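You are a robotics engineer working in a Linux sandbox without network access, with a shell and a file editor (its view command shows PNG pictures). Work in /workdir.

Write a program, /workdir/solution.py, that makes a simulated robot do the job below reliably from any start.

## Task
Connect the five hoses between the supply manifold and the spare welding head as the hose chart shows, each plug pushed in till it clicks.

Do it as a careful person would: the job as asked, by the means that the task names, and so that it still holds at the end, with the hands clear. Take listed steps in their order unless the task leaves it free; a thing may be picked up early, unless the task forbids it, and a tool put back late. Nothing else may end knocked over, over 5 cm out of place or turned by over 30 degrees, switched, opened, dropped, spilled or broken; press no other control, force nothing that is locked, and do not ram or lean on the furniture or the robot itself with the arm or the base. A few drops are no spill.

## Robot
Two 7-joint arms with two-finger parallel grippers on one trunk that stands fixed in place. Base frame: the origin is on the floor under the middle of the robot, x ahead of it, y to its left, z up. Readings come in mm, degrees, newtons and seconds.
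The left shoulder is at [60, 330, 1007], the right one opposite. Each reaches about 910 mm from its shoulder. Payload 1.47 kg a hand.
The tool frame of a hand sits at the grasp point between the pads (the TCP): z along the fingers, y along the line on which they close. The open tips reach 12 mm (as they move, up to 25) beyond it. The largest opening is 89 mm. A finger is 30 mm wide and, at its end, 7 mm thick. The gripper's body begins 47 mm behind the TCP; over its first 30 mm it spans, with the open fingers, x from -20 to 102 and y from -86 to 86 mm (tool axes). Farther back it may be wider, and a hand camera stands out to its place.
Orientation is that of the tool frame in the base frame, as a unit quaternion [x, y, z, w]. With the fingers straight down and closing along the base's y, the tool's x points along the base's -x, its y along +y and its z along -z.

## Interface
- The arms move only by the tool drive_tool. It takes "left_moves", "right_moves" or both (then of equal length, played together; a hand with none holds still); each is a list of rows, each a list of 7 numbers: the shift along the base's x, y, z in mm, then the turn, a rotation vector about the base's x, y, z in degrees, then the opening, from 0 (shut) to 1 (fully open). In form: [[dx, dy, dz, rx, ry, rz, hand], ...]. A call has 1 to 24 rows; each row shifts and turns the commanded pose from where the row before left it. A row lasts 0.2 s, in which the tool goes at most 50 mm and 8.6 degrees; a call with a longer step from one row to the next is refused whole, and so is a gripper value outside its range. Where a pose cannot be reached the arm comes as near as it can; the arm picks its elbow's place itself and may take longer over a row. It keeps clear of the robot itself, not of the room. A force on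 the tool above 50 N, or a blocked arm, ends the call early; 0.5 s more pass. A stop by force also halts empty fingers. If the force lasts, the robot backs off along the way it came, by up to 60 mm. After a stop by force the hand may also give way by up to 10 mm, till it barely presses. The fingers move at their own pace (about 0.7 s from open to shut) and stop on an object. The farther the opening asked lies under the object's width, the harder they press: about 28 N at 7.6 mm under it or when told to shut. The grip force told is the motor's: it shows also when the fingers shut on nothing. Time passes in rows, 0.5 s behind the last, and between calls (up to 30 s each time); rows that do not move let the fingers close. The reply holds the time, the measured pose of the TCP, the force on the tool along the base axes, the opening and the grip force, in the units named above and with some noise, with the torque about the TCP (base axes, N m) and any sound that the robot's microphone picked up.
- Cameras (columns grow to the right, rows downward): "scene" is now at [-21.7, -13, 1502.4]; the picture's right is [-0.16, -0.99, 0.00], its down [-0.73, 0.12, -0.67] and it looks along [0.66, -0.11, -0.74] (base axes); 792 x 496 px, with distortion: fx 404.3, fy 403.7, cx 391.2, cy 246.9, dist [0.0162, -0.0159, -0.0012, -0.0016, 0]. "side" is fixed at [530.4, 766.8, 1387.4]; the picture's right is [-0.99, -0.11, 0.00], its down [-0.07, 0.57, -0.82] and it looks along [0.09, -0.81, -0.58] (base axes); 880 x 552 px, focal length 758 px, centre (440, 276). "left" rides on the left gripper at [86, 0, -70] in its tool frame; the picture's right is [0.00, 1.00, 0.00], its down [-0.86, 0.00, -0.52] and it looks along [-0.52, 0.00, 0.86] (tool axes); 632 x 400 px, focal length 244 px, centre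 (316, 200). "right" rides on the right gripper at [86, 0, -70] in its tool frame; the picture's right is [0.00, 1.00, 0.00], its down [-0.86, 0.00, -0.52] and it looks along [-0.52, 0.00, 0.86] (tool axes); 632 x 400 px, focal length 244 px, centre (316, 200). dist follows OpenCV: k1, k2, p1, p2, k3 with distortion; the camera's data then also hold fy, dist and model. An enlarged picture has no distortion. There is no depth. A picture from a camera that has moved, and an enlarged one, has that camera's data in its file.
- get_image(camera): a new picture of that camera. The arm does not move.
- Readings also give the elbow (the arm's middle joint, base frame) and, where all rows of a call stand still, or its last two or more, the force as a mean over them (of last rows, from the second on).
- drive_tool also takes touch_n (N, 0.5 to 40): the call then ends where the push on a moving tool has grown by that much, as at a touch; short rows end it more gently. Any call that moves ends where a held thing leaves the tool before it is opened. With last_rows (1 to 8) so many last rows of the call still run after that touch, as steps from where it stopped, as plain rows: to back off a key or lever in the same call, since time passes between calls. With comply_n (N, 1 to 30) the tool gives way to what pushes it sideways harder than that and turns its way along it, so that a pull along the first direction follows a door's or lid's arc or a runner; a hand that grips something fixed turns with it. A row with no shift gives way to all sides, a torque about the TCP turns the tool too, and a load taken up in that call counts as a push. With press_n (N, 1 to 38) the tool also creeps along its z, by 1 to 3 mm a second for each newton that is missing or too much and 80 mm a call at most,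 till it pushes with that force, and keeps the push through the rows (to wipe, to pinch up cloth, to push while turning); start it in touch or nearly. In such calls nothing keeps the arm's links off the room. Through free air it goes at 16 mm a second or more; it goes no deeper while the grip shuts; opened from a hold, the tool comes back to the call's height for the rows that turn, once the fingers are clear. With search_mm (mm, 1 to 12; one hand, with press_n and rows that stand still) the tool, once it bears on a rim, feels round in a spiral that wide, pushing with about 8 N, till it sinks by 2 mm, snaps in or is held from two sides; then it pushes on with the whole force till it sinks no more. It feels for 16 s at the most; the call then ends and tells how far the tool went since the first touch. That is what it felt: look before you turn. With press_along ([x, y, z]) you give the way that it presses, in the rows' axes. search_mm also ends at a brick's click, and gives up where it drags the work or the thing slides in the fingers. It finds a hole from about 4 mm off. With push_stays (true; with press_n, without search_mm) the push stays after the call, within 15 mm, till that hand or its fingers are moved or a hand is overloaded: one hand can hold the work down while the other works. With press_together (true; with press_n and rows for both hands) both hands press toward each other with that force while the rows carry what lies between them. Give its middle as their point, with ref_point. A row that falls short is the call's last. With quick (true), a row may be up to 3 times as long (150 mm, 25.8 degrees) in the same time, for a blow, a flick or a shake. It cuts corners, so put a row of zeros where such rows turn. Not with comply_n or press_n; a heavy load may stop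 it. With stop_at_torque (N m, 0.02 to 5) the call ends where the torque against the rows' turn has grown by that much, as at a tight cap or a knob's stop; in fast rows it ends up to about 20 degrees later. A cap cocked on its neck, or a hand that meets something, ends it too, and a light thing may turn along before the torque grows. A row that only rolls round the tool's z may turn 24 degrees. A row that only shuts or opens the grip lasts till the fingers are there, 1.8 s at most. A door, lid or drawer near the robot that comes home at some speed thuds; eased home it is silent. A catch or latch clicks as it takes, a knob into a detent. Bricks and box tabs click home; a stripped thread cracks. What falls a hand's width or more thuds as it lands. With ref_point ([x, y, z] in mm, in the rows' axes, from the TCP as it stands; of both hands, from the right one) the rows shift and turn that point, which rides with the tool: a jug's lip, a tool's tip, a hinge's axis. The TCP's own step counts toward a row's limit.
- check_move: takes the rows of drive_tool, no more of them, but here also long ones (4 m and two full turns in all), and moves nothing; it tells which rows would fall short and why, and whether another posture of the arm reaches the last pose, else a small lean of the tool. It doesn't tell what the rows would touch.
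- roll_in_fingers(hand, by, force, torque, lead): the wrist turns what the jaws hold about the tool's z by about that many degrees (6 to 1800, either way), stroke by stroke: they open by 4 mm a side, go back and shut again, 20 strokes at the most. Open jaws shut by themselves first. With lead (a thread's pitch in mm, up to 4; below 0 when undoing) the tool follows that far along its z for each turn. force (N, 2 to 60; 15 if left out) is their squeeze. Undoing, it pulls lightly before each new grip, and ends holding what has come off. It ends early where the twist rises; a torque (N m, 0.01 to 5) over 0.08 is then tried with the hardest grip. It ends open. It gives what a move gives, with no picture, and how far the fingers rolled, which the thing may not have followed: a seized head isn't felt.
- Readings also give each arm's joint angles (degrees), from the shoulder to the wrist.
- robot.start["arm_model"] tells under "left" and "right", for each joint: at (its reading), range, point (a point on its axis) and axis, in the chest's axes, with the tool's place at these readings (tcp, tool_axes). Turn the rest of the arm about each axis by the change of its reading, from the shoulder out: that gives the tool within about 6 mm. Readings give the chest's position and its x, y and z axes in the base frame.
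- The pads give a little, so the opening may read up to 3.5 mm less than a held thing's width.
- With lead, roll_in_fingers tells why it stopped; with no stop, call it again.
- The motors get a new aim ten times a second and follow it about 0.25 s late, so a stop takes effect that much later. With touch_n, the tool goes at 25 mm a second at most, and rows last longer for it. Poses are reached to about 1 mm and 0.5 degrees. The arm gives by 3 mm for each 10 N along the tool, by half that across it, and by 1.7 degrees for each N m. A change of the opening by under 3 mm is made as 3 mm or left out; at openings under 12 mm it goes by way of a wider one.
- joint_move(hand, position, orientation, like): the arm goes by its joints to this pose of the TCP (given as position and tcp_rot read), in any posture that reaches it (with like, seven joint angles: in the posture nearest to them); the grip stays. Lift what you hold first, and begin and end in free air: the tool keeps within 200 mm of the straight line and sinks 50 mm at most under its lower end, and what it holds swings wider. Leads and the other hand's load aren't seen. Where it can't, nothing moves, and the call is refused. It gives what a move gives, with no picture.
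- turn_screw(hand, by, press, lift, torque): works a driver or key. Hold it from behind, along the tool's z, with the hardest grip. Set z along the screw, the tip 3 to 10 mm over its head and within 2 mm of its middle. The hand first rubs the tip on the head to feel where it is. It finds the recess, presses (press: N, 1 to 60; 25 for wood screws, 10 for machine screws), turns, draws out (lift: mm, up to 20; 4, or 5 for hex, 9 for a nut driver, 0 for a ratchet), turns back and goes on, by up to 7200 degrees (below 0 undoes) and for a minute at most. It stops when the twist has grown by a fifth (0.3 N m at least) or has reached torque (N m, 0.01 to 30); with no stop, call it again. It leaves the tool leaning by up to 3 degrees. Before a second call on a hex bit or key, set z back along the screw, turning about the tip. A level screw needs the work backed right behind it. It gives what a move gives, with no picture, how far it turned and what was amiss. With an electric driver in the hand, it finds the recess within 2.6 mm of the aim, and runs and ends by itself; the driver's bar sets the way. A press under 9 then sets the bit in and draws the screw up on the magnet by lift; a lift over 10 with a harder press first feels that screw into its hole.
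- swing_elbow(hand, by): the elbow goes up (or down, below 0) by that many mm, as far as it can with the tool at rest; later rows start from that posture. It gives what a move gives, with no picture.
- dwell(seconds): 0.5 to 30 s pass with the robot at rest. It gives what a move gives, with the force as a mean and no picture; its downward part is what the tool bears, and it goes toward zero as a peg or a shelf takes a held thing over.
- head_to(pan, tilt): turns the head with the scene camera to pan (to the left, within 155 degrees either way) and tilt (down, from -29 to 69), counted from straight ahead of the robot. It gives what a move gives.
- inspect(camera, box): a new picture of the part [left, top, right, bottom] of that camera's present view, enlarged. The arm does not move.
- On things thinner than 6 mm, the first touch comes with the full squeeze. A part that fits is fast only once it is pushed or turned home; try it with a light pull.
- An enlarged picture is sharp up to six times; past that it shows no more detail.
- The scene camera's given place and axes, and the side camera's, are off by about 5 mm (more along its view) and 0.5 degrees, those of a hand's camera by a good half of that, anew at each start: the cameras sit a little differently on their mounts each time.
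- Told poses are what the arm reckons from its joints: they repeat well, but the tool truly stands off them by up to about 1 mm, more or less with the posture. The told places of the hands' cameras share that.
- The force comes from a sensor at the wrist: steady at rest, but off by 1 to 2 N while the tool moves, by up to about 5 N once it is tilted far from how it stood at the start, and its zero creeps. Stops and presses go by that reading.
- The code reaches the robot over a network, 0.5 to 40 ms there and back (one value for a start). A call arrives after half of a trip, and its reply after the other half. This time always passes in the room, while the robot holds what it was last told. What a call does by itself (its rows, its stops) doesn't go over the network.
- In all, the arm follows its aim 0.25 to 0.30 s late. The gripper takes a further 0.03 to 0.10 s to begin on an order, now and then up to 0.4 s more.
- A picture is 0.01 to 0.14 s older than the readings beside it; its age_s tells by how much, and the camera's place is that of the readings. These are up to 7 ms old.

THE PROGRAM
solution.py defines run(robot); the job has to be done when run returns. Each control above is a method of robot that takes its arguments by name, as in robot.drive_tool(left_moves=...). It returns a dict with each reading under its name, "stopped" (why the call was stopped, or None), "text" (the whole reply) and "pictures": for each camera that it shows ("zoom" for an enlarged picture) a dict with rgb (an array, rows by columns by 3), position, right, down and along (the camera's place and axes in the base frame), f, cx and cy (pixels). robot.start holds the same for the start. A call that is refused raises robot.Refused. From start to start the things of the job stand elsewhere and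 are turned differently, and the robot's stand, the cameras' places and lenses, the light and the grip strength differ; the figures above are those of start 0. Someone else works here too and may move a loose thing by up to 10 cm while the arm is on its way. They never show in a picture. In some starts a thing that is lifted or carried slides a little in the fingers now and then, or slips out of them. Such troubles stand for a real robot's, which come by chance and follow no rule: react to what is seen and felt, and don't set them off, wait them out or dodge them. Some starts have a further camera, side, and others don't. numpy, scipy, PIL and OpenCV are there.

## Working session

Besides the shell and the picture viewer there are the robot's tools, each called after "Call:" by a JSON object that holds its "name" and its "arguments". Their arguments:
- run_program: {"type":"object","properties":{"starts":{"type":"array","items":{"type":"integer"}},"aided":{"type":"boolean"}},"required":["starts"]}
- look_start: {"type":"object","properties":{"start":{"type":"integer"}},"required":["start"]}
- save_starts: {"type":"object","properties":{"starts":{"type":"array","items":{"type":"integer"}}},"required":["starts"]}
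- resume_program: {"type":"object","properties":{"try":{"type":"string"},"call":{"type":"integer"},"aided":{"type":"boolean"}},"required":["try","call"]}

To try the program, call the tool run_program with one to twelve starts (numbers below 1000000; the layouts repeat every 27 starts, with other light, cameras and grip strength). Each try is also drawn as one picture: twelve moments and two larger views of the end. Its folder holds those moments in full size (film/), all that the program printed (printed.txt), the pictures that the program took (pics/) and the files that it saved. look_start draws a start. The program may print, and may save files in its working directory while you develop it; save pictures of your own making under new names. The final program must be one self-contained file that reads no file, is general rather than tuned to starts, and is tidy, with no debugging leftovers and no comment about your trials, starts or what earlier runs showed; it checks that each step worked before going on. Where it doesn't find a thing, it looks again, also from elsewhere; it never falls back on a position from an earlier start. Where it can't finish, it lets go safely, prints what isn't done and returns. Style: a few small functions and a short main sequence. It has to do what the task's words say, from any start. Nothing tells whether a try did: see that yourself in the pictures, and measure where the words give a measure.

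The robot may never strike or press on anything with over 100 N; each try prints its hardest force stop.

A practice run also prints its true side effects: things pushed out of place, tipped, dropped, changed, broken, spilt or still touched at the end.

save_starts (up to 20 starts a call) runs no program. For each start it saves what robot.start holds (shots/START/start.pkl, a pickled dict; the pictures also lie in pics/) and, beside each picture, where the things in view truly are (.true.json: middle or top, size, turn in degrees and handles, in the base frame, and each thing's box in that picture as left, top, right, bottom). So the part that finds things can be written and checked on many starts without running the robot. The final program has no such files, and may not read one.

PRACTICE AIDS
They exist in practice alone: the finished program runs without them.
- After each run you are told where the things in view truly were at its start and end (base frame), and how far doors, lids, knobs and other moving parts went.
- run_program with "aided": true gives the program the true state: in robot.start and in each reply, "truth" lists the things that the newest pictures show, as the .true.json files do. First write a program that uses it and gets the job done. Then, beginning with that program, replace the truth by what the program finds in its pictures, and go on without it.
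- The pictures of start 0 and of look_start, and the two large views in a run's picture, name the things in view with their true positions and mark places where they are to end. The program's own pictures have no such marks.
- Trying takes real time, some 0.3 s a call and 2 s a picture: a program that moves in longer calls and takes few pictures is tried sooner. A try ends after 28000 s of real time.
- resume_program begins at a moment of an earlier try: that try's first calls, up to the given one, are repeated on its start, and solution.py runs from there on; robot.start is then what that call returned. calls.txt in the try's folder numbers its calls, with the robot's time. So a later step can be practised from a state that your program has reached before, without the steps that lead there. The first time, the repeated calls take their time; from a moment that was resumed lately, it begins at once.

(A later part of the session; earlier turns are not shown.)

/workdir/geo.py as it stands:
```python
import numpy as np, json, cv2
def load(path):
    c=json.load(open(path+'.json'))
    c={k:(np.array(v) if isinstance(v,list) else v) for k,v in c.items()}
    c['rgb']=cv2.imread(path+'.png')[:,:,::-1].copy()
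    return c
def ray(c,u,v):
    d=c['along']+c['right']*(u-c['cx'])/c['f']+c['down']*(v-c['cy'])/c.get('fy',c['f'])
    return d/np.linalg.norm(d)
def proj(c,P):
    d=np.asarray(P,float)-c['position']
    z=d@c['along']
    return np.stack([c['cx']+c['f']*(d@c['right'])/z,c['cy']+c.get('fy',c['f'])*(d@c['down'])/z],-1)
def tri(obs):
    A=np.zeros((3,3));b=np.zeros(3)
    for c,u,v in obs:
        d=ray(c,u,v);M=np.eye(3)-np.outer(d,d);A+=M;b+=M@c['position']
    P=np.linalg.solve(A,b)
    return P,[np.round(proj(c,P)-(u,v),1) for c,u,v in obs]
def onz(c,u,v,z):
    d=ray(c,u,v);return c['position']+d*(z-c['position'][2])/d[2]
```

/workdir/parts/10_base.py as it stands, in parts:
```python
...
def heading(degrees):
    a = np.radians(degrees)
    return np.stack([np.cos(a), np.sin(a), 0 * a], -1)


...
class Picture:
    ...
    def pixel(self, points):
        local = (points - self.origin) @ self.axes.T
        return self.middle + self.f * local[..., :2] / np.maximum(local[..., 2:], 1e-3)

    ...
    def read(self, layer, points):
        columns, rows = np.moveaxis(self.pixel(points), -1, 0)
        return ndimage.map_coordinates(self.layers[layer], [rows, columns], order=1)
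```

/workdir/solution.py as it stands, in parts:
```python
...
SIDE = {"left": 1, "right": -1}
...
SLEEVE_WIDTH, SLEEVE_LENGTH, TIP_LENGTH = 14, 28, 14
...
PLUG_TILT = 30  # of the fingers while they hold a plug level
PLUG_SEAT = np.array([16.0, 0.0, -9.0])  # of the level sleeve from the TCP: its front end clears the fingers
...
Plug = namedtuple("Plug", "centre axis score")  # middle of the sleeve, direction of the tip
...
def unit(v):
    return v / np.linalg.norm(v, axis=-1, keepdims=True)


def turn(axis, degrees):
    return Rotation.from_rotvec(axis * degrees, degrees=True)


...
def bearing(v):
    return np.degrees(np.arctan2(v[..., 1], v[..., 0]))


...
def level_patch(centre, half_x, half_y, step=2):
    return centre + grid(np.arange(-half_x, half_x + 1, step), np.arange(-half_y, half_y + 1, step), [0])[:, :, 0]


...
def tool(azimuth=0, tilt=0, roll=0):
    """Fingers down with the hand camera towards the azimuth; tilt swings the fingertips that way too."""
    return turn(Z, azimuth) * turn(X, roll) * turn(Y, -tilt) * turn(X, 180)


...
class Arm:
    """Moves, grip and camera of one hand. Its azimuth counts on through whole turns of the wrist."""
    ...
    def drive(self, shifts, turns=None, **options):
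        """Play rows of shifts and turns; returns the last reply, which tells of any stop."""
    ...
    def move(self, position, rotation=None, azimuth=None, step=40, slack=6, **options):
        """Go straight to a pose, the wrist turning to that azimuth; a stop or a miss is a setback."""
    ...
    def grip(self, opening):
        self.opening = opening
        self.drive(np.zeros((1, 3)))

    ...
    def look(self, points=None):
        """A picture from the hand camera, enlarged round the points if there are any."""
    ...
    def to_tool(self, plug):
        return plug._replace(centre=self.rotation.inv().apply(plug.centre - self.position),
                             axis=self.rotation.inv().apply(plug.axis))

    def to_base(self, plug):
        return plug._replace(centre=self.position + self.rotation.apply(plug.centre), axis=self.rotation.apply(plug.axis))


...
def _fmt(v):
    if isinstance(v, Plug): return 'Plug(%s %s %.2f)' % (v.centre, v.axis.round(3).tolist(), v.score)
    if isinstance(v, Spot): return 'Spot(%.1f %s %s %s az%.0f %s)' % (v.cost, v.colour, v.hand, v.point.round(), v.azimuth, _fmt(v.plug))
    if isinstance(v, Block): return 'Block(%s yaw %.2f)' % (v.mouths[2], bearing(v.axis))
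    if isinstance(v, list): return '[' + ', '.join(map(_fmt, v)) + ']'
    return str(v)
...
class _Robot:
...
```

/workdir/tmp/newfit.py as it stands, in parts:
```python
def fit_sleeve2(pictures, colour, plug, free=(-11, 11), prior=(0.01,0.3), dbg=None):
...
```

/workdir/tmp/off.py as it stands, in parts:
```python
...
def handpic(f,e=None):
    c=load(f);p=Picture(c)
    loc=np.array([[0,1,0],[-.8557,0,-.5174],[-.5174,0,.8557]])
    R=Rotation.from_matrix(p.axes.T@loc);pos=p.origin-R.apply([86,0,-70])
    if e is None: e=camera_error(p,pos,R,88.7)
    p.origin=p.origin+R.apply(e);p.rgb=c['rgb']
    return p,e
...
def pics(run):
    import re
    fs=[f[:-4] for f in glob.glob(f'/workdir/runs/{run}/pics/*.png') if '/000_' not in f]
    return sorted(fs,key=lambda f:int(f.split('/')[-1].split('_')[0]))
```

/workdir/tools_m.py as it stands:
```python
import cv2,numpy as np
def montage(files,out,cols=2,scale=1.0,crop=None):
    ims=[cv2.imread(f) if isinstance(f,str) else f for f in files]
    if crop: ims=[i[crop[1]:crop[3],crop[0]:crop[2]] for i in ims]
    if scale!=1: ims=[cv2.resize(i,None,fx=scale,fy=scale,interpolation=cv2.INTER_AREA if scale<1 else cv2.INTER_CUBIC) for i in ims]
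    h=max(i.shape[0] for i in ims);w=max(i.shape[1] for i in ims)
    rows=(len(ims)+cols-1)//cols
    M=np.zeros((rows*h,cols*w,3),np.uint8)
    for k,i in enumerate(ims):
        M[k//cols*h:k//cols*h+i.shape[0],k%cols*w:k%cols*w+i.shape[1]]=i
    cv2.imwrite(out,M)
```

```bash
cd /workdir && grep -v '^      \.' runs/015_start0/printed.txt | cut -c1-200; grep -n "inspect\|heard" runs/015_start0/printed.txt | cut -c1-220
```

```text
first 1135.7 Plug([675.22 125.19 794.93] [1.0, -0.007, -0.026] 0.96) Plug([ 7.32  0.08 18.16] [0.853, 0.007, 0.522] 0.96)
poke 4.5 [-2.47 -0.86  5.04]
   -> [ 0.53 -0.96  4.04] [-6.8  0.1  1.9]
poke 3 [-2.47  0.44  3.24]
   -> [ 2.13 -0.06  1.34] [-2.2 -0.6  0.1]
poke 1.5 [-2.87  0.44  1.24]
   -> [2.63 0.04 0.54] [-1.  -1.   0.3]
poke 0 [-3.57  0.14 -0.46]
   -> [ 1.33 -0.46 -0.56] [-2.6  0.   0.8]
poke -1.5 [-3.07  0.24 -1.96]
   -> [ 0.33 -0.76 -1.96] [-5.3  0.7  1.3]
poke -3 [-3.87 -0.26 -3.36]
   -> [ 0.33 -0.66 -3.86] [-3.3 -0.2  0.4]
poke -4.5 [-2.37 -0.06 -4.46]
   -> [ 0.43 -0.46 -4.76] [-6.   0.5  1.2]
after pokes 1122.7 Plug([694.92 124.   793.88] [1.0, -0.007, 0.009] 1.00) Plug([ 7.74 -0.02 17.65] [0.858, 0.006, 0.514] 1.00)
push 0 [-0.18  0.05 -0.06] [-0.1 -0.1 -0.1] [0.04, 0.02, 0.04]
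push 0 [ 1.12  0.05 -0.26] [-5.3  0.6  1.5] [0.03, 0.0, 0.05]
push 0 [ 1.82 -0.15  0.64] [-10.7   1.2   3. ] [0.07, 0.05, 0.09]
push 0 [ 2.52 -0.25  1.24] [-17.2   1.9   5.4] [0.09, 0.06, 0.13]
push 0 [8.32 0.05 1.54] [-9.3  0.7  1.2] [0.06, 0.06, 0.08]
push 0 [ 9.22 -0.25  1.84] [-15.    1.6   3.1] [0.07, 0.04, 0.12]
push 0 [ 9.72 -0.15  2.04] [-18.9   1.3   3.3] [0.06, 0.11, 0.1]
push 0 [10.92 -0.15  1.64] [-22.3   1.9   3.4] [0.05, 0.15, 0.1]
push 0 [14.82 -0.05  1.64] [-20.1   0.5   1.9] [0.08, 0.09, 0.1]
pushed 1135.7 Plug([711.89 124.05 798.18] [0.999, -0.009, 0.053] 1.00) Plug([ 6.95  0.02 18.28] [0.89, 0.003, 0.455] 1.00)
pull 0 [14.82  0.05  1.54] [-12.6  -1.1  -0.2] [0.05, 0.11, 0.03]
pull 0 [14.82  0.05  1.44] [-5.5 -1.9 -0.1] [0.05, 0.14, 0.01]
pull 0 [14.82 -0.05  1.34] [ 1.7 -3.5 -0.2] [0.03, 0.13, -0.08]
pull 0 [14.72 -0.05  1.24] [ 8.7 -3.8 -1.7] [0.02, 0.17, -0.07]
pull 0 [12.12 -0.25  1.34] [ 9.7 -2.7 -2. ] [0.03, 0.17, -0.06]
pull 0 [ 6.62 -0.15  1.54] [ 2.  -0.9  0. ] [0.02, 0.2, -0.01]
pull 0 [ 2.32 -0.45  2.04] [-2.4  1.2 -0.2] [-0.01, 0.2, 0.03]
pull 0 [ 0.72 -2.15  7.74] [-2.8 -0.3  0.1] [0.0, 0.0, -0.01]
pull 0 [-1.98 -0.55  5.34] [-0.3  0.1 -0.1] [0.01, -0.01, 0.01]
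pull 0 [-6.18 -0.35  4.54] [-0.2  0.3 -0.1] [-0.01, 0.0, 0.0]
pulled 1122.7 Plug([691.3  123.88 802.04] [1.0, -0.003, 0.004] 1.00) Plug([ 7.57 -0.06 17.76] [0.861, 0.005, 0.509] 1.00)
push 5 [-0.32 -0.38 -0.79] [ 0.2 -0.1  0.1] [0.01, 0.01, 0.01]
push 5 [ 0.48 -0.68 -1.09] [-3.8  0.1  0.7] [0.02, 0.0, 0.03]
push 5 [ 0.48 -0.78 -0.99] [-11.7   1.2   2.7] [0.02, 0.01, 0.08]
push 5 [ 0.58 -0.88 -1.29] [-18.    1.7   4.4] [0.04, 0.0, 0.1]
push 5 [ 0.68 -0.88 -1.09] [-24.    2.8   4.9] [0.05, 0.1, 0.13]
push 5 [ 1.28 -0.68 -1.59] [-28.2   2.6   4. ] [0.07, 0.16, 0.16]
push 5 [ 1.68 -0.78 -1.89] [-34.9   3.1   5.7] [0.07, 0.19, 0.18]
pushed 1122.7 Plug([697.94 123.5  792.7 ] [0.995, -0.028, 0.096] 0.96) Plug([ 6.46 -0.25 17.29] [0.878, 0.024, 0.478] 0.96)
pull 5 [ 1.78 -0.68 -1.69] [-26.    1.2   0.9] [0.03, 0.27, 0.08]
pull 5 [ 1.78 -0.58 -1.79] [-18.4  -1.    0.1] [0.01, 0.26, -0.01]
pull 5 [ 1.68 -0.58 -1.69] [-11.4  -1.4   0. ] [-0.01, 0.29, -0.04]
pull 5 [3.48 0.32 1.71] [-1.8 -2.4  0.2] [-0.02, 0.18, -0.09]
pull 5 [1.88 1.22 4.21] [-2.4 -1.   0.1] [0.02, 0.08, 0.0]
pull 5 [0.28 1.82 5.51] [ 0.2 -0.2  0.1] [0.01, 0.01, 0.01]
pull 5 [-3.52  1.72  4.81] [ 0.2 -0.2  0.2] [0.01, 0.02, 0.02]
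pulled 1109.9 Plug([692.72 125.74 799.43] [0.995, -0.012, 0.099] 0.96) Plug([ 6.03 -0.03 17.41] [0.867, 0.011, 0.498] 0.96)
push -5 [0.18 0.94 0.69] [ 0.1 -0.1 -0.2] [0.06, -0.01, 0.04]
push -5 [ 2.78 -0.36 -0.01] [-1.8 -0.9  0. ] [0.01, 0.03, -0.01]
push -5 [ 4.38 -0.26 -0.11] [-4.9 -0.8  0.9] [0.0, 0.06, -0.02]
push -5 [ 6.98 -0.16 -0.61] [-4.5 -1.   0.2] [-0.01, 0.13, -0.02]
push -5 [ 7.78 -0.56 -0.31] [-10.3   0.9   1.8] [0.03, 0.07, 0.04]
push -5 [ 8.18 -0.46 -0.11] [-17.1   1.6   4.2] [0.07, 0.08, 0.07]
push -5 [ 8.28 -0.36 -0.01] [-22.6   2.3   5.3] [0.07, 0.13, 0.11]
push -5 [ 8.38 -0.36  0.19] [-28.8   2.5   5.1] [0.07, 0.16, 0.12]
push -5 [ 9.48 -0.46 -0.01] [-33.2   3.2   4.8] [0.09, 0.24, 0.14]
push -5 [15.68 -0.26 -1.01] [-22.2   0.3  -0.1] [0.01, 0.2, 0.01]
pushed 1176.8 Plug([710.28 124.14 794.95] [1.0, -0.004, -0.03] 0.96) Plug([ 1.98 -0.19 19.86] [0.906, 0.001, 0.423] 0.96)
pull -5 [15.58 -0.16 -1.21] [-15.5  -1.2  -0.2] [-0.01, 0.21, -0.02]
pull -5 [15.48 -0.16 -1.31] [-7.9 -2.9 -0.2] [-0.03, 0.21, -0.07]
pull -5 [15.48 -0.16 -1.41] [-0.9 -3.5 -1.8] [-0.03, 0.21, -0.08]
pull -5 [15.38 -0.16 -1.51] [ 6.2 -4.1 -4.3] [-0.03, 0.22, -0.1]
pull -5 [14.58 -0.26 -1.41] [10.1 -3.8 -4.6] [-0.05, 0.2, -0.12]
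pull -5 [12.28 -0.36 -1.51] [10.1 -3.  -3. ] [-0.02, 0.19, -0.08]
pull -5 [ 6.98 -0.46 -1.41] [ 3.4 -1.  -0.1] [0.03, 0.19, -0.01]
pull -5 [ 3.28 -0.56 -1.31] [ 1.5  2.  -1.4] [0.02, 0.26, 0.07]
pull -5 [-0.52 -0.86  0.19] [ 0.1  0.  -0.1] [0.05, 0.02, 0.03]
pull -5 [-3.22 -1.76  1.49] [ 0.   0.4 -0.1] [-0.02, 0.0, 0.0]
pulled 1149.1 Plug([691.6  122.44 798.16] [0.98, 0.0, -0.197] 0.83) Plug([ 1.91 -0.04 19.35] [0.806, -0.0, 0.592] 0.83)
3:      .3 inspect {'camera': 'left', 'box': [289, 202, 341, 288]} p2 [('y', [681.0, 125.0, 795.0], 87)]
41:      .26 inspect {'camera': 'left', 'box': [289, 202, 341, 289]} p3 [('y', [701.0, 124.0, 794.0], 89)]
61:      .37 t117 l n2 d[3.  0.5 0.8] -> [696.7, 124.0, 810.5] F[-20.0, 0.3, 2.1] gap13.9 q[19, 36, -2, 104, -36, 14, 50] ['heard: snap']
63:      .38 inspect {'camera': 'left', 'box': [289, 202, 341, 288]} p4 [('y', [718.0, 124.0, 798.0], 88)]
77:      .45 t124 l n2 d[-3.  -0.2  0. ] -> [684.2, 123.6, 810.9] F[-2.3, 1.0, 0.0] gap13.9 q[21, 34, -4, 107, -37, 12, 54] ['heard: pop']
85:      .49 inspect {'camera': 'left', 'box': [289, 202, 341, 289]} p5 [('y', [697.0, 124.0, 802.0], 89)]
103:      .59 inspect {'camera': 'left', 'box': [289, 202, 342, 289]} p6 [('y', [704.0, 123.0, 793.0], 96)]
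119:      .67 inspect {'camera': 'left', 'box': [289, 202, 342, 290]} p7 [('y', [699.0, 126.0, 800.0], 97)]
141:      .79 t154 l n2 d[3.  0.8 1.2] -> [700.6, 123.9, 812.4] F[-22.3, 0.0, 0.1] gap13.6 q[12, 38, 7, 98, -28, 24, 40] ['heard: snap']
143:      .80 inspect {'camera': 'left', 'box': [289, 203, 342, 286]} p8 [('y', [718.0, 124.0, 798.0], 88)]
159:      .88 t162 l n2 d[-3.  -0.2 -0. ] -> [688.2, 123.6, 812.1] F[1.4, 1.7, -1.2] gap13.6 q[13, 36, 6, 102, -31, 22, 44] ['heard: pop']
165:      .91 inspect {'camera': 'left', 'box': [289, 202, 342, 287]} p9 [('y', [699.0, 122.0, 802.0], 90)]
```

```bash
cd /workdir && cat > tmp/exp1.py <<'E'

def run(robot):
    robot=_Robot(robot)
    st=dict(robot.start); st['pictures']={h:robot.get_image(camera=h)['pictures'][h] for h in SIDE}; robot.start=st
    arm=Arm(robot,'left'); arm.opening=0; arm.camera_error=np.array([-0.5,1.25,-0.75])
    mouth=np.array([725.6,123.9,797.7]); axis=X
    def see(tag):
        was=arm.to_base(Plug(np.array([9.,0,15.5]),np.array([.866,0,.5]),0))
        pic=arm.look(level_patch(was.centre,20,12))
        p=fit_sleeve2([pic],'yellow',was,(9.5,12.5)); print(tag,pic.f,_fmt(p),_fmt(arm.to_tool(p))); return arm.to_tool(p)
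    held=see('first')
    def pose(depth, offset=(0, 0),pitch=0):
        level = tool(bearing(axis), PLUG_TILT)
        rotation = turn(Y,-pitch)*Rotation.align_vectors([axis], [level.apply(unit(held.axis*[1,0,1]))])[0] * level
        tip = held.centre + (SLEEVE_LENGTH / 2 + TIP_LENGTH) * held.axis
        return mouth + depth * axis + offset[0] * np.cross(Z, axis) + offset[1] * Z - rotation.apply(tip), rotation
    def rows(*r,**k):
        return arm.drive(np.array(r,float),**k)
    for off,pitch in (((0,0),0),((0,-2.5),0),((0,3.5),3),((1.5,-2),-3),((-2,3),0),((0,-4),4)):
        arm.move(*pose(-5,off,pitch=pitch),step=8)
        arm.move(*pose(-1.5,off,pitch=pitch),step=3)
        f0=arm.force; R=arm.rotation; t=_CLK[0]
        print('START',off,pitch,arm.position-pose(0,pitch=pitch)[0])
        r=rows([0,0,0],[0,0,0],press_n=28,search_mm=5,press_along=[1,0,0])
        print('search',_CLK[0]-t,arm.position-pose(0,pitch=pitch)[0],arm.force-f0,r['left_ft_torque'],(arm.rotation*R.inv()).as_rotvec(degrees=True),'snap' in r['text'],r['stopped'])
        h=see('pushed')
        arm.grip(24)
        p=Plug(mouth-14*X,X,0)
        arm.move(p.centre-PLUG_SEAT,tool(0,30),step=5)
        arm.grip(0)
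        r=rows(*[[-2,0,0]]*14)
        print('pull',arm.position,'pop' in r['text'])
        held=see('pulled')
E
cat parts/[0-9]*.py tmp/newfit.py tmp/exp1.py > solution.py
```

```text
(no output)
```

Call:
{"name": "resume_program", "arguments": {"try": "014_start0", "call": 49, "aided": true}}

```text
start 0: the program crashed; ended at 141 s after 27 calls; force stops 0; side effects: none; picture: runs/016_start0/film.png
truly, at the start (base frame, mm): blue hose middle [695.0, 156.0, 746.0]; blue hose plug middle [771.0, 22.0, 747.0], turned -30.0 degrees; blue hose plug middle [731.0, 43.0, 747.0], turned 149.0 degrees; red hose middle [672.0, -244.0, 744.0]; red hose plug middle [634.0, -102.0, 747.0], turned -150.0 degrees; red hose plug middle [673.0, -79.0, 747.0], turned 37.0 degrees; green hose middle [630.0, 154.0, 744.0]; green hose plug middle [686.0, -1.0, 747.0], turned -36.0 degrees; green hose plug middle [641.0, -11.0, 747.0], turned -126.0 degrees; yellow hose middle [570.0, -135.0, 744.0]; yellow hose plug middle [525.0, 23.0, 747.0], turned 48.0 degrees; yellow hose plug middle [570.0, 29.0, 747.0], turned 151.0 degrees; white hose middle [781.0, -374.0, 744.0]; white hose plug middle [625.0, -425.0, 747.0], turned -92.0 degrees; white hose plug middle [617.0, -380.0, 747.0], turned 100.0 degrees
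truly, at the end (base frame, mm): blue hose middle [695.0, 156.0, 746.0]; blue hose plug middle [772.0, 22.0, 747.0], turned 156.0 degrees; blue hose plug middle [730.0, 42.0, 747.0], turned -3.0 degrees; red hose middle [672.0, -244.0, 744.0]; red hose plug middle [634.0, -102.0, 747.0], turned -150.0 degrees; red hose plug middle [673.0, -79.0, 747.0], turned 37.0 degrees; green hose middle [630.0, 154.0, 744.0]; green hose plug middle [686.0, -1.0, 747.0], turned -63.0 degrees; green hose plug middle [641.0, -11.0, 747.0], turned 1.0 degrees; yellow hose middle [565.0, 67.0, 746.0]; yellow hose plug middle [575.0, 248.0, 747.0], turned -11.0 degrees; yellow hose plug middle [717.0, 157.0, 751.0], turned -143.0 degrees; white hose middle [781.0, -374.0, 744.0]; white hose plug middle [625.0, -425.0, 747.0], turned -92.0 degrees; white hose plug middle [617.0, -380.0, 747.0], turned 100.0 degrees; hose chart middle [978.0, 158.0, 873.0], turned -92.0 degrees
], 87)]
pushed 1135.7 Plug([707.65 123.44 799.88] [0.999, 0.022, -0.045] 1.00) Plug([ 9.85 -0.18 15.4 ] [0.875, -0.005, 0.484] 1.00)
      .17 t112 l n1 d[0. 0. 0.] -> [692.0, 122.9, 809.4] F[0.0, -0.5, -0.1] gap24.5 q[17, 36, 2, 102, -32, 19, 47] 
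      .18 t113 l n2 d[ 3.6  1.  -2.7] -> [696.3, 124.2, 806.4] F[0.1, 0.2, 0.1] gap24.5 q[19, 36, -2, 104, -36, 13, 51] 
      .19 t114 l n1 d[0. 0. 0.] -> [696.0, 123.7, 806.2] F[-0.2, 0.1, -0.1] gap13.6 q[19, 36, -2, 104, -36, 13, 51] 
      .20 t118 l n14 d[-28.   0.   0.] -> [667.9, 124.3, 806.2] F[0.0, -0.1, 0.2] gap13.6 q[22, 33, -5, 110, -38, 11, 54] 
pull [667.9 124.3 806.2] False
      .21 inspect {'camera': 'left', 'box': [290, 203, 342, 288]} p6 [('y', [684.0, 125.0, 798.0], 91)]
pulled 1149.1 Plug([680.97 132.47 798.49] [0.45, -0.891, 0.052] 0.71) Plug([ 7.5  -8.12 13.22] [0.418, 0.892, 0.175] 0.71)
      .22 t119 l n5 d[27.5 16.4  3. ] -> [696.3, 140.4, 809.0] F[0.0, -0.4, -0.4] gap13.6 q[13, 36, 4, 103, -30, 18, 42] 
      .23 t120 l n1 d[2.6 0.3 0.2] -> [696.4, 140.0, 808.8] F[-4.3, 0.1, 1.4] gap13.6 q[13, 36, 4, 103, -30, 18, 42] 
START (0, 3.5) 3 [-4.04 -0.74  3.11]
      .24 t137 l n2 d[0. 0. 0.] -> [696.5, 146.0, 810.1] F[-10.4, 1.7, -2.2] gap13.6 q[12, 36, 5, 103, -29, 20, 40] ['the left tool went since the first touch: [0.2, 5.7, 1.4]']
search 16.900000000000006 [-3.94  5.26  4.41] [-6.1  1.6 -3.6] [-0.01, 0.14, 0.06] [ 0.38  0.7  -0.15] False None
      .25 inspect {'camera': 'left', 'box': [290, 203, 343, 287]} p7 [('y', [712.0, 146.0, 800.0], 86)]
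pushed 1162.8 Plug([703.21 148.69 791.81] [0.973, -0.017, -0.231] 0.92) Plug([-1.64 -2.57 19.42] [0.785, 0.019, 0.62] 0.92)
      .26 t139 l n1 d[0. 0. 0.] -> [696.5, 146.1, 810.6] F[-0.1, 0.2, 0.2] gap24.5 q[12, 36, 5, 103, -29, 20, 40] 
      .27 t141 l n5 d[ -0.9 -22.2  -3.9] -> [700.7, 123.3, 811.6] F[-0.3, -0.3, 0.2] gap24.5 q[19, 36, -3, 104, -34, 12, 49] 
Traceback (most recent call last):
  File "solution.py", line 819, in run
    arm.move(p.centre-PLUG_SEAT,tool(0,30),step=5)
    ~~~~~~~~^^^^^^^^^^^^^^^^^^^^^^^^^^^^^^^^^^^^^^
  File "solution.py", line 344, in move
    raise Setback(f"the {self.name} hand did not arrive ({reply['stopped'] or 'out of reach'})")
<run_path>.Setback: the left hand did not arrive (out of reach)
```

```bash
cd /workdir && grep -v '^      \.[0-9]* t' runs/016_start0/printed.txt | cut -c1-250
```

```text
      .1 get_image {'camera': 'left'} p0 [('y', [681.0, 125.0, 795.0], 87)]
      .2 get_image {'camera': 'right'} p1 [('y', [681.0, 125.0, 795.0], 87)]
      .3 inspect {'camera': 'left', 'box': [290, 203, 342, 288]} p2 [('y', [681.0, 125.0, 794.0], 87)]
first 1149.1 Plug([675.31 125.38 794.89] [0.999, -0.015, -0.033] 0.96) Plug([ 7.61 -0.32 18.04] [0.849, 0.014, 0.529] 0.96)
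START (0, 0) 0 [-1.51  0.91 -0.79]
search 3.5999999999999943 [15.39 -0.09  0.91] [-1.5  0.5  0.9] [0.03, 0.03, 0.06] [0.18 2.14 0.65] True stopped in row 2 (left hand): it sank and bears again, or is held from two sides; the commanded pose is now the measured one
      .7 inspect {'camera': 'left', 'box': [290, 203, 342, 289]} p3 [('y', [718.0, 124.0, 798.0], 90)]
pushed 1135.7 Plug([711.88 123.85 797.98] [0.996, 0.003, 0.087] 1.00) Plug([ 6.89  0.16 17.78] [0.905, 0.002, 0.425] 1.00)
pull [668.1 123.9 807.3] True
      .12 inspect {'camera': 'left', 'box': [290, 203, 342, 288]} p4 [('y', [690.0, 124.0, 798.0], 90)]
pulled 1149.1 Plug([684.18 123.95 798.35] [1.0, 0.008, 0.023] 1.00) Plug([ 9.51  0.03 15.76] [0.879, -0.004, 0.477] 1.00)
START (0, -2.5) 0 [-1.23 -0.32 -2.92]
search 9.5 [10.27 -0.92  2.28] [-3.5  0.   1.4] [0.07, -0.07, 0.05] [0.64 1.89 1.22] False stopped in row 2 (left hand): it sank and bears again, or is held from two sides; the commanded pose is now the measured one
      .16 inspect {'camera': 'left', 'box': [290, 202, 343, 288]} p5 [('y', [713.0, 124.0, 799.0], 87)]
pushed 1135.7 Plug([707.65 123.44 799.88] [0.999, 0.022, -0.045] 1.00) Plug([ 9.85 -0.18 15.4 ] [0.875, -0.005, 0.484] 1.00)
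pull [667.9 124.3 806.2] False
      .21 inspect {'camera': 'left', 'box': [290, 203, 342, 288]} p6 [('y', [684.0, 125.0, 798.0], 91)]
pulled 1149.1 Plug([680.97 132.47 798.49] [0.45, -0.891, 0.052] 0.71) Plug([ 7.5  -8.12 13.22] [0.418, 0.892, 0.175] 0.71)
START (0, 3.5) 3 [-4.04 -0.74  3.11]
search 16.900000000000006 [-3.94  5.26  4.41] [-6.1  1.6 -3.6] [-0.01, 0.14, 0.06] [ 0.38  0.7  -0.15] False None
      .25 inspect {'camera': 'left', 'box': [290, 203, 343, 287]} p7 [('y', [712.0, 146.0, 800.0], 86)]
pushed 1162.8 Plug([703.21 148.69 791.81] [0.973, -0.017, -0.231] 0.92) Plug([-1.64 -2.57 19.42] [0.785, 0.019, 0.62] 0.92)
Traceback (most recent call last):
  File "solution.py", line 819, in run
    arm.move(p.centre-PLUG_SEAT,tool(0,30),step=5)
    ~~~~~~~~^^^^^^^^^^^^^^^^^^^^^^^^^^^^^^^^^^^^^^
  File "solution.py", line 344, in move
    raise Setback(f"the {self.name} hand did not arrive ({reply['stopped'] or 'out of reach'})")
<run_path>.Setback: the left hand did not arrive (out of reach)
```

```bash
cd /workdir && cat > tmp/newfit.py <<'E'
def fit_sleeve2(pictures, colour, plug, bare=(-11, 11), dbg=None, EX=True, RIM=6.4):
    """The plug moved till it fits the outline in the pictures; the score is the share of edge points that agree."""
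    sides = [(along, 7) for along in np.linspace(*bare, 7)] + ([(along, 4) for along in (18, 24)] + [(-18, 4.5), (-20, 4.5)] if EX else [])
    marks = np.array([(along, radius * side, 0, 0, side, 0) for along, radius in sides for side in (1, -1)]
                     + [(14 * end, across * side, np.sqrt(RIM ** 2 - across ** 2), end, 0, 0)
                        for end, across in ((1, 5), (1, 5.5), (-1, 5.3), (-1, 2), (-1, 0.7)) for side in (1, -1)])
    coloured = abs(marks[:, 0]) <= 14
    origins = np.array([picture.origin for picture in pictures])[:, None]
    centre, axis = plug.centre, plug.axis
    for reach, layers, damping in ((5, [colour], 0.3), (2.5, [colour], 0.3), (1.2, "rgb", 0.01), (0.6, "rgb", 0.004), (0.6, "rgb", 0.004)):
        across = unit(np.cross(origins - centre, axis))
        toward = np.cross(axis, across)
        points = centre + marks[:, :1] * axis + marks[:, 1:2] * across
        outward = marks[:, 3:4] * axis + marks[:, 4:5] * across
        points = points + toward * (marks[:,4:5]**2*marks[:,1:2]**2/115+marks[:, 2:3] * np.sign(((points - origins) * outward).sum(-1, keepdims=True)))
        steps = np.arange(-reach, reach, 0.02)
        lines = points[:, :, None] + steps[:, None] * outward[:, :, None]
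        profiles = np.array([[picture.read(layer, line) for picture, line in zip(pictures, lines)] for layer in layers])
        slopes = ndimage.gaussian_filter1d(profiles, 8 * reach, order=1, mode="nearest")
        shifts = steps[(np.linalg.norm(slopes, axis=0) if layers == "rgb" else -slopes[0]).argmax(-1)]
        rays = unit(points - origins)
        normals = outward - (outward * rays).sum(-1, keepdims=True) * rays
        effect = np.concatenate([normals, marks[:, :1] / 14 * normals], -1).reshape(-1, 6)
        wanted = (shifts * (outward * normals).sum(-1)).ravel()
        used = np.tile(coloured | (layers == "rgb"), len(pictures))
        change = np.zeros(6)
        for k in range(8):
            weights = used / (1 + ((effect @ change - wanted) / reach * k) ** 2)
            change = np.linalg.solve(effect.T * weights @ effect + np.diag(np.repeat([damping,damping*(1 if layers=='rgb' else 30)],3)), effect.T * weights @ wanted)
        centre, axis = centre + change[:3], unit(axis + change[3:] / 14)
    if dbg is not None: dbg.append((points+shifts[...,None]*outward,effect @ change - wanted))
    return Plug(centre, axis, np.mean(abs(effect @ change - wanted) < 0.25))
E
cat > tmp/f.py <<'E'
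from off import *
exec(open('tmp/newfit.py').read())
np.set_printoptions(precision=2,suppress=True,linewidth=200)
P=pics('014_start0')
E={'l':np.array([-0.5,1.25,-0.75]),'r':np.array([2.25,0,-1.75])}
def show(p,T): 
    c=p.centre+6*p.axis; print(' | yaw %5.1f sc %.2f'%(bearing(p.axis),p.score),'err %5.1f %5.1f %5.1f'%tuple(c-T[:3]),'tilt %5.1f'%(90+np.degrees(np.arcsin(p.axis[2]))-T[3]),end='')
air=[((12,13),'l','yellow',(664,4,917,90),-2),((18,19),'r','yellow',(663,-2,916,88),2),((24,25),'l','yellow',(667,-13,912,89),-5),((38,39),'r','red',(662,26,922.5,85),10),((49,50),'r','red',(665,1,922,92),0),((55,56),'r','green',(661,0,915,85),1),((61,62),'l','green',(665,2.5,909,78),-1),((73,74),'r','red',(664,5,885.5,58.5),3),((81,82),'l','red',(659,-33.5,874,77),-20),((44,45),'l','red',(655,10,894,59),20)]
for ks,h,c,T,yaw in air:
    ps=[handpic(P[k],E[h])[0] for k in ks]
    ax=heading(yaw+3)*np.sin(np.radians(T[3]+5))-np.cos(np.radians(T[3]+5))*Z
    print('\n',ks,h,end='')
    for ex in (0,1): show(fit_sleeve2(ps,c,Plug(np.array(T[:3])-7*ax+[1,-1,2],ax,0),EX=ex),T)
hand=[(P[k],h,c,T) for k,h,c,T in [(14,'l','yellow',(681,125,795,87)),(20,'r','yellow',(681,-209,800,91)),(26,'l','yellow',(682,125,799,90)),(40,'r','red',(681,-111,798,91)),(51,'r','red',(681,-112,800,87)),(57,'r','green',(680,-161,802,93)),(63,'l','green',(681,317,802,92)),(83,'l','red',(681,221,798,90))]]
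Q=pics('015_start0');R=pics('016_start0');print(Q[:4])
Q=Q[-10:];R=R[-8:]
hand+=[(Q[k],'l','yellow',T) for k,T in ((2,(681,125,795,87)),(3,(701,124,794,89)),(5,(697,124,802,89)),(7,(699,126,800,97)),(9,(699,122,802,90)))]
hand+=[(R[k],'l','yellow',T) for k,T in ((2,(681,125,794,87)),(4,(690,124,798,90)),(6,(684,125,798,91)))]
ims=[]
for k,h,c,T in hand:
    p=handpic(k,E[h])[0];d=[]
    print('\n',k[-25:],h,end='')
    for ex in (0,1): show(fit_sleeve2([p],c,Plug(np.array([T[0]-4,T[1],798.]),X,0),(9.5,12.5),dbg=d,EX=ex),T)
    k=1400/p.f
    im=cv2.resize(p.rgb[:,:,::-1],None,fx=k,fy=k)
    for q,r in zip(p.pixel(d[1][0][0]),d[1][1]): cv2.circle(im,tuple(((q+.5)*k).astype(int)),2,(255,255,255) if abs(r)<.25 else (255,0,255),-1)
    m=(p.pixel(np.array(T[:3])-6*X)*k).astype(int)
    ims.append(im[max(0,m[1]-260):m[1]+280,m[0]-115:m[0]+115])
montage(ims,'tmp/a.png',8,.9)
E
rm -f tmp/a.png; python3 tmp/f.py
```

```text
 (12, 13) l | yaw  -1.8 sc 0.98 err  -0.6   0.2   2.3 tilt   1.1 | yaw  -2.2 sc 0.84 err  -0.6   0.1   2.2 tilt   0.7
 (18, 19) r | yaw   1.9 sc 0.75 err   1.0  -0.8  -0.5 tilt   0.6 | yaw   1.8 sc 0.80 err   1.0  -0.8  -0.5 tilt   0.7
 (24, 25) l | yaw  -6.1 sc 0.75 err   0.1   0.0  -1.0 tilt  -0.8 | yaw  -6.1 sc 0.72 err   0.0   0.0  -1.0 tilt  -0.8
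 (38, 39) r | yaw  11.0 sc 0.69 err   1.3  -0.3  -0.6 tilt  -1.5 | yaw   9.3 sc 0.72 err   1.2  -0.6   0.0 tilt   1.1
 (49, 50) r | yaw  -0.2 sc 0.73 err   0.4  -0.2  -1.5 tilt  -1.4 | yaw  -0.6 sc 0.73 err   0.5  -0.2  -0.8 tilt   1.1
 (55, 56) r | yaw  -0.3 sc 0.81 err   0.6  -0.8   0.1 tilt  -0.8 | yaw  -0.0 sc 0.72 err   0.5  -0.8   0.4 tilt   0.2
 (61, 62) l | yaw  -1.7 sc 0.77 err   0.8  -0.5  -3.0 tilt  -3.0 | yaw  -1.8 sc 0.70 err   0.8  -0.6  -2.9 tilt  -3.1
 (73, 74) r | yaw   2.7 sc 0.85 err   0.9  -1.8   2.5 tilt   1.9 | yaw   3.1 sc 0.72 err   0.9  -1.7   2.3 tilt   1.5
 (81, 82) l | yaw -21.8 sc 0.81 err   0.4   0.3  -0.6 tilt  -2.4 | yaw -21.7 sc 0.78 err   0.4   0.3  -0.6 tilt  -1.4
 (44, 45) l | yaw  13.9 sc 0.69 err   1.0   0.2   0.8 tilt   3.6 | yaw  15.4 sc 0.67 err   0.9   0.5  -0.3 tilt   3.2['/workdir/runs/015_start0/pics/064_zoom', '/workdir/runs/015_start0/pics/065_left', '/workdir/runs/015_start0/pics/066_right', '/workdir/runs/015_start0/pics/067_zoom']

 /014_start0/pics/062_zoom l | yaw  -1.4 sc 0.92 err   0.1   0.2   0.3 tilt  -0.7 | yaw  -0.5 sc 0.91 err  -0.2   0.2   0.0 tilt   5.7
 /014_start0/pics/143_zoom r | yaw  -0.5 sc 1.00 err   0.6  -0.2   0.3 tilt   1.0 | yaw  -0.3 sc 0.88 err   0.0  -0.2  -0.4 tilt   8.9
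 /014_start0/pics/217_zoom l | yaw  -1.2 sc 0.88 err  -0.1  -0.5   0.4 tilt   4.6 | yaw  -0.0 sc 0.97 err  -0.4  -0.6   0.4 tilt   4.9
 /014_start0/pics/307_zoom r | yaw   0.0 sc 0.96 err   0.1  -0.2  -0.8 tilt  -5.2 | yaw  -0.1 sc 0.84 err  -0.6  -0.2  -1.1 tilt   7.1
 /014_start0/pics/398_zoom r | yaw  -5.2 sc 0.75 err   0.3  -0.2   1.3 tilt   8.5 | yaw   0.6 sc 0.78 err  -0.0  -0.6   0.6 tilt  11.0
 /014_start0/pics/441_zoom r | yaw  -4.8 sc 0.71 err   0.4   0.2   0.6 tilt   6.3 | yaw  -0.3 sc 0.81 err   0.1  -0.1   0.4 tilt   9.5
 /014_start0/pics/486_zoom l | yaw  -0.3 sc 0.88 err   0.1  -0.3  -1.0 tilt  -1.3 | yaw  -0.1 sc 0.81 err  -0.1  -0.3  -1.3 tilt   2.2
 /014_start0/pics/585_zoom l | yaw  -1.3 sc 0.96 err   0.5  -0.0   0.3 tilt  -0.8 | yaw  -0.1 sc 0.88 err   0.2  -0.1  -0.1 tilt   4.4
 /015_start0/pics/067_zoom l | yaw  -0.6 sc 0.88 err   0.2   0.2  -0.1 tilt   0.4 | yaw  -0.4 sc 0.91 err  -0.1   0.2  -0.7 tilt   5.1
 /015_start0/pics/094_zoom l | yaw  -0.4 sc 0.92 err  -0.2  -0.0   0.1 tilt  -0.9 | yaw  -0.5 sc 0.94 err  -0.5  -0.0  -0.5 tilt   5.2
 /015_start0/pics/120_zoom l | yaw  -1.1 sc 0.96 err  -0.5  -0.0  -1.1 tilt  10.3 | yaw  -0.2 sc 0.91 err  -0.1  -0.1  -0.4 tilt   4.4
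 /015_start0/pics/140_zoom l | yaw   0.6 sc 0.75 err  -0.5  -0.5  -0.4 tilt   1.7 | yaw  -0.4 sc 0.75 err  -0.6  -0.4  -0.9 tilt   3.6
 /015_start0/pics/167_zoom l | yaw  -2.8 sc 0.88 err  -2.2   0.6  -5.6 tilt  -0.3 | yaw   0.0 sc 0.72 err  -1.9   0.5  -5.5 tilt  -4.9
 /016_start0/pics/068_zoom l | yaw  -0.9 sc 0.83 err   0.3   0.3   0.8 tilt  -0.3 | yaw  -0.4 sc 0.88 err   0.0   0.3   0.3 tilt   4.8
 /016_start0/pics/079_zoom l | yaw  -0.0 sc 1.00 err   0.1   0.0   0.3 tilt   2.7 | yaw  -0.1 sc 0.91 err  -0.1   0.1   0.1 tilt   4.7
 /016_start0/pics/090_zoom l | yaw  -0.5 sc 0.62 err   0.4  -0.4  -1.7 tilt   4.6 | yaw   2.5 sc 0.59 err  -0.2  -0.8  -4.1 tilt   2.5
```

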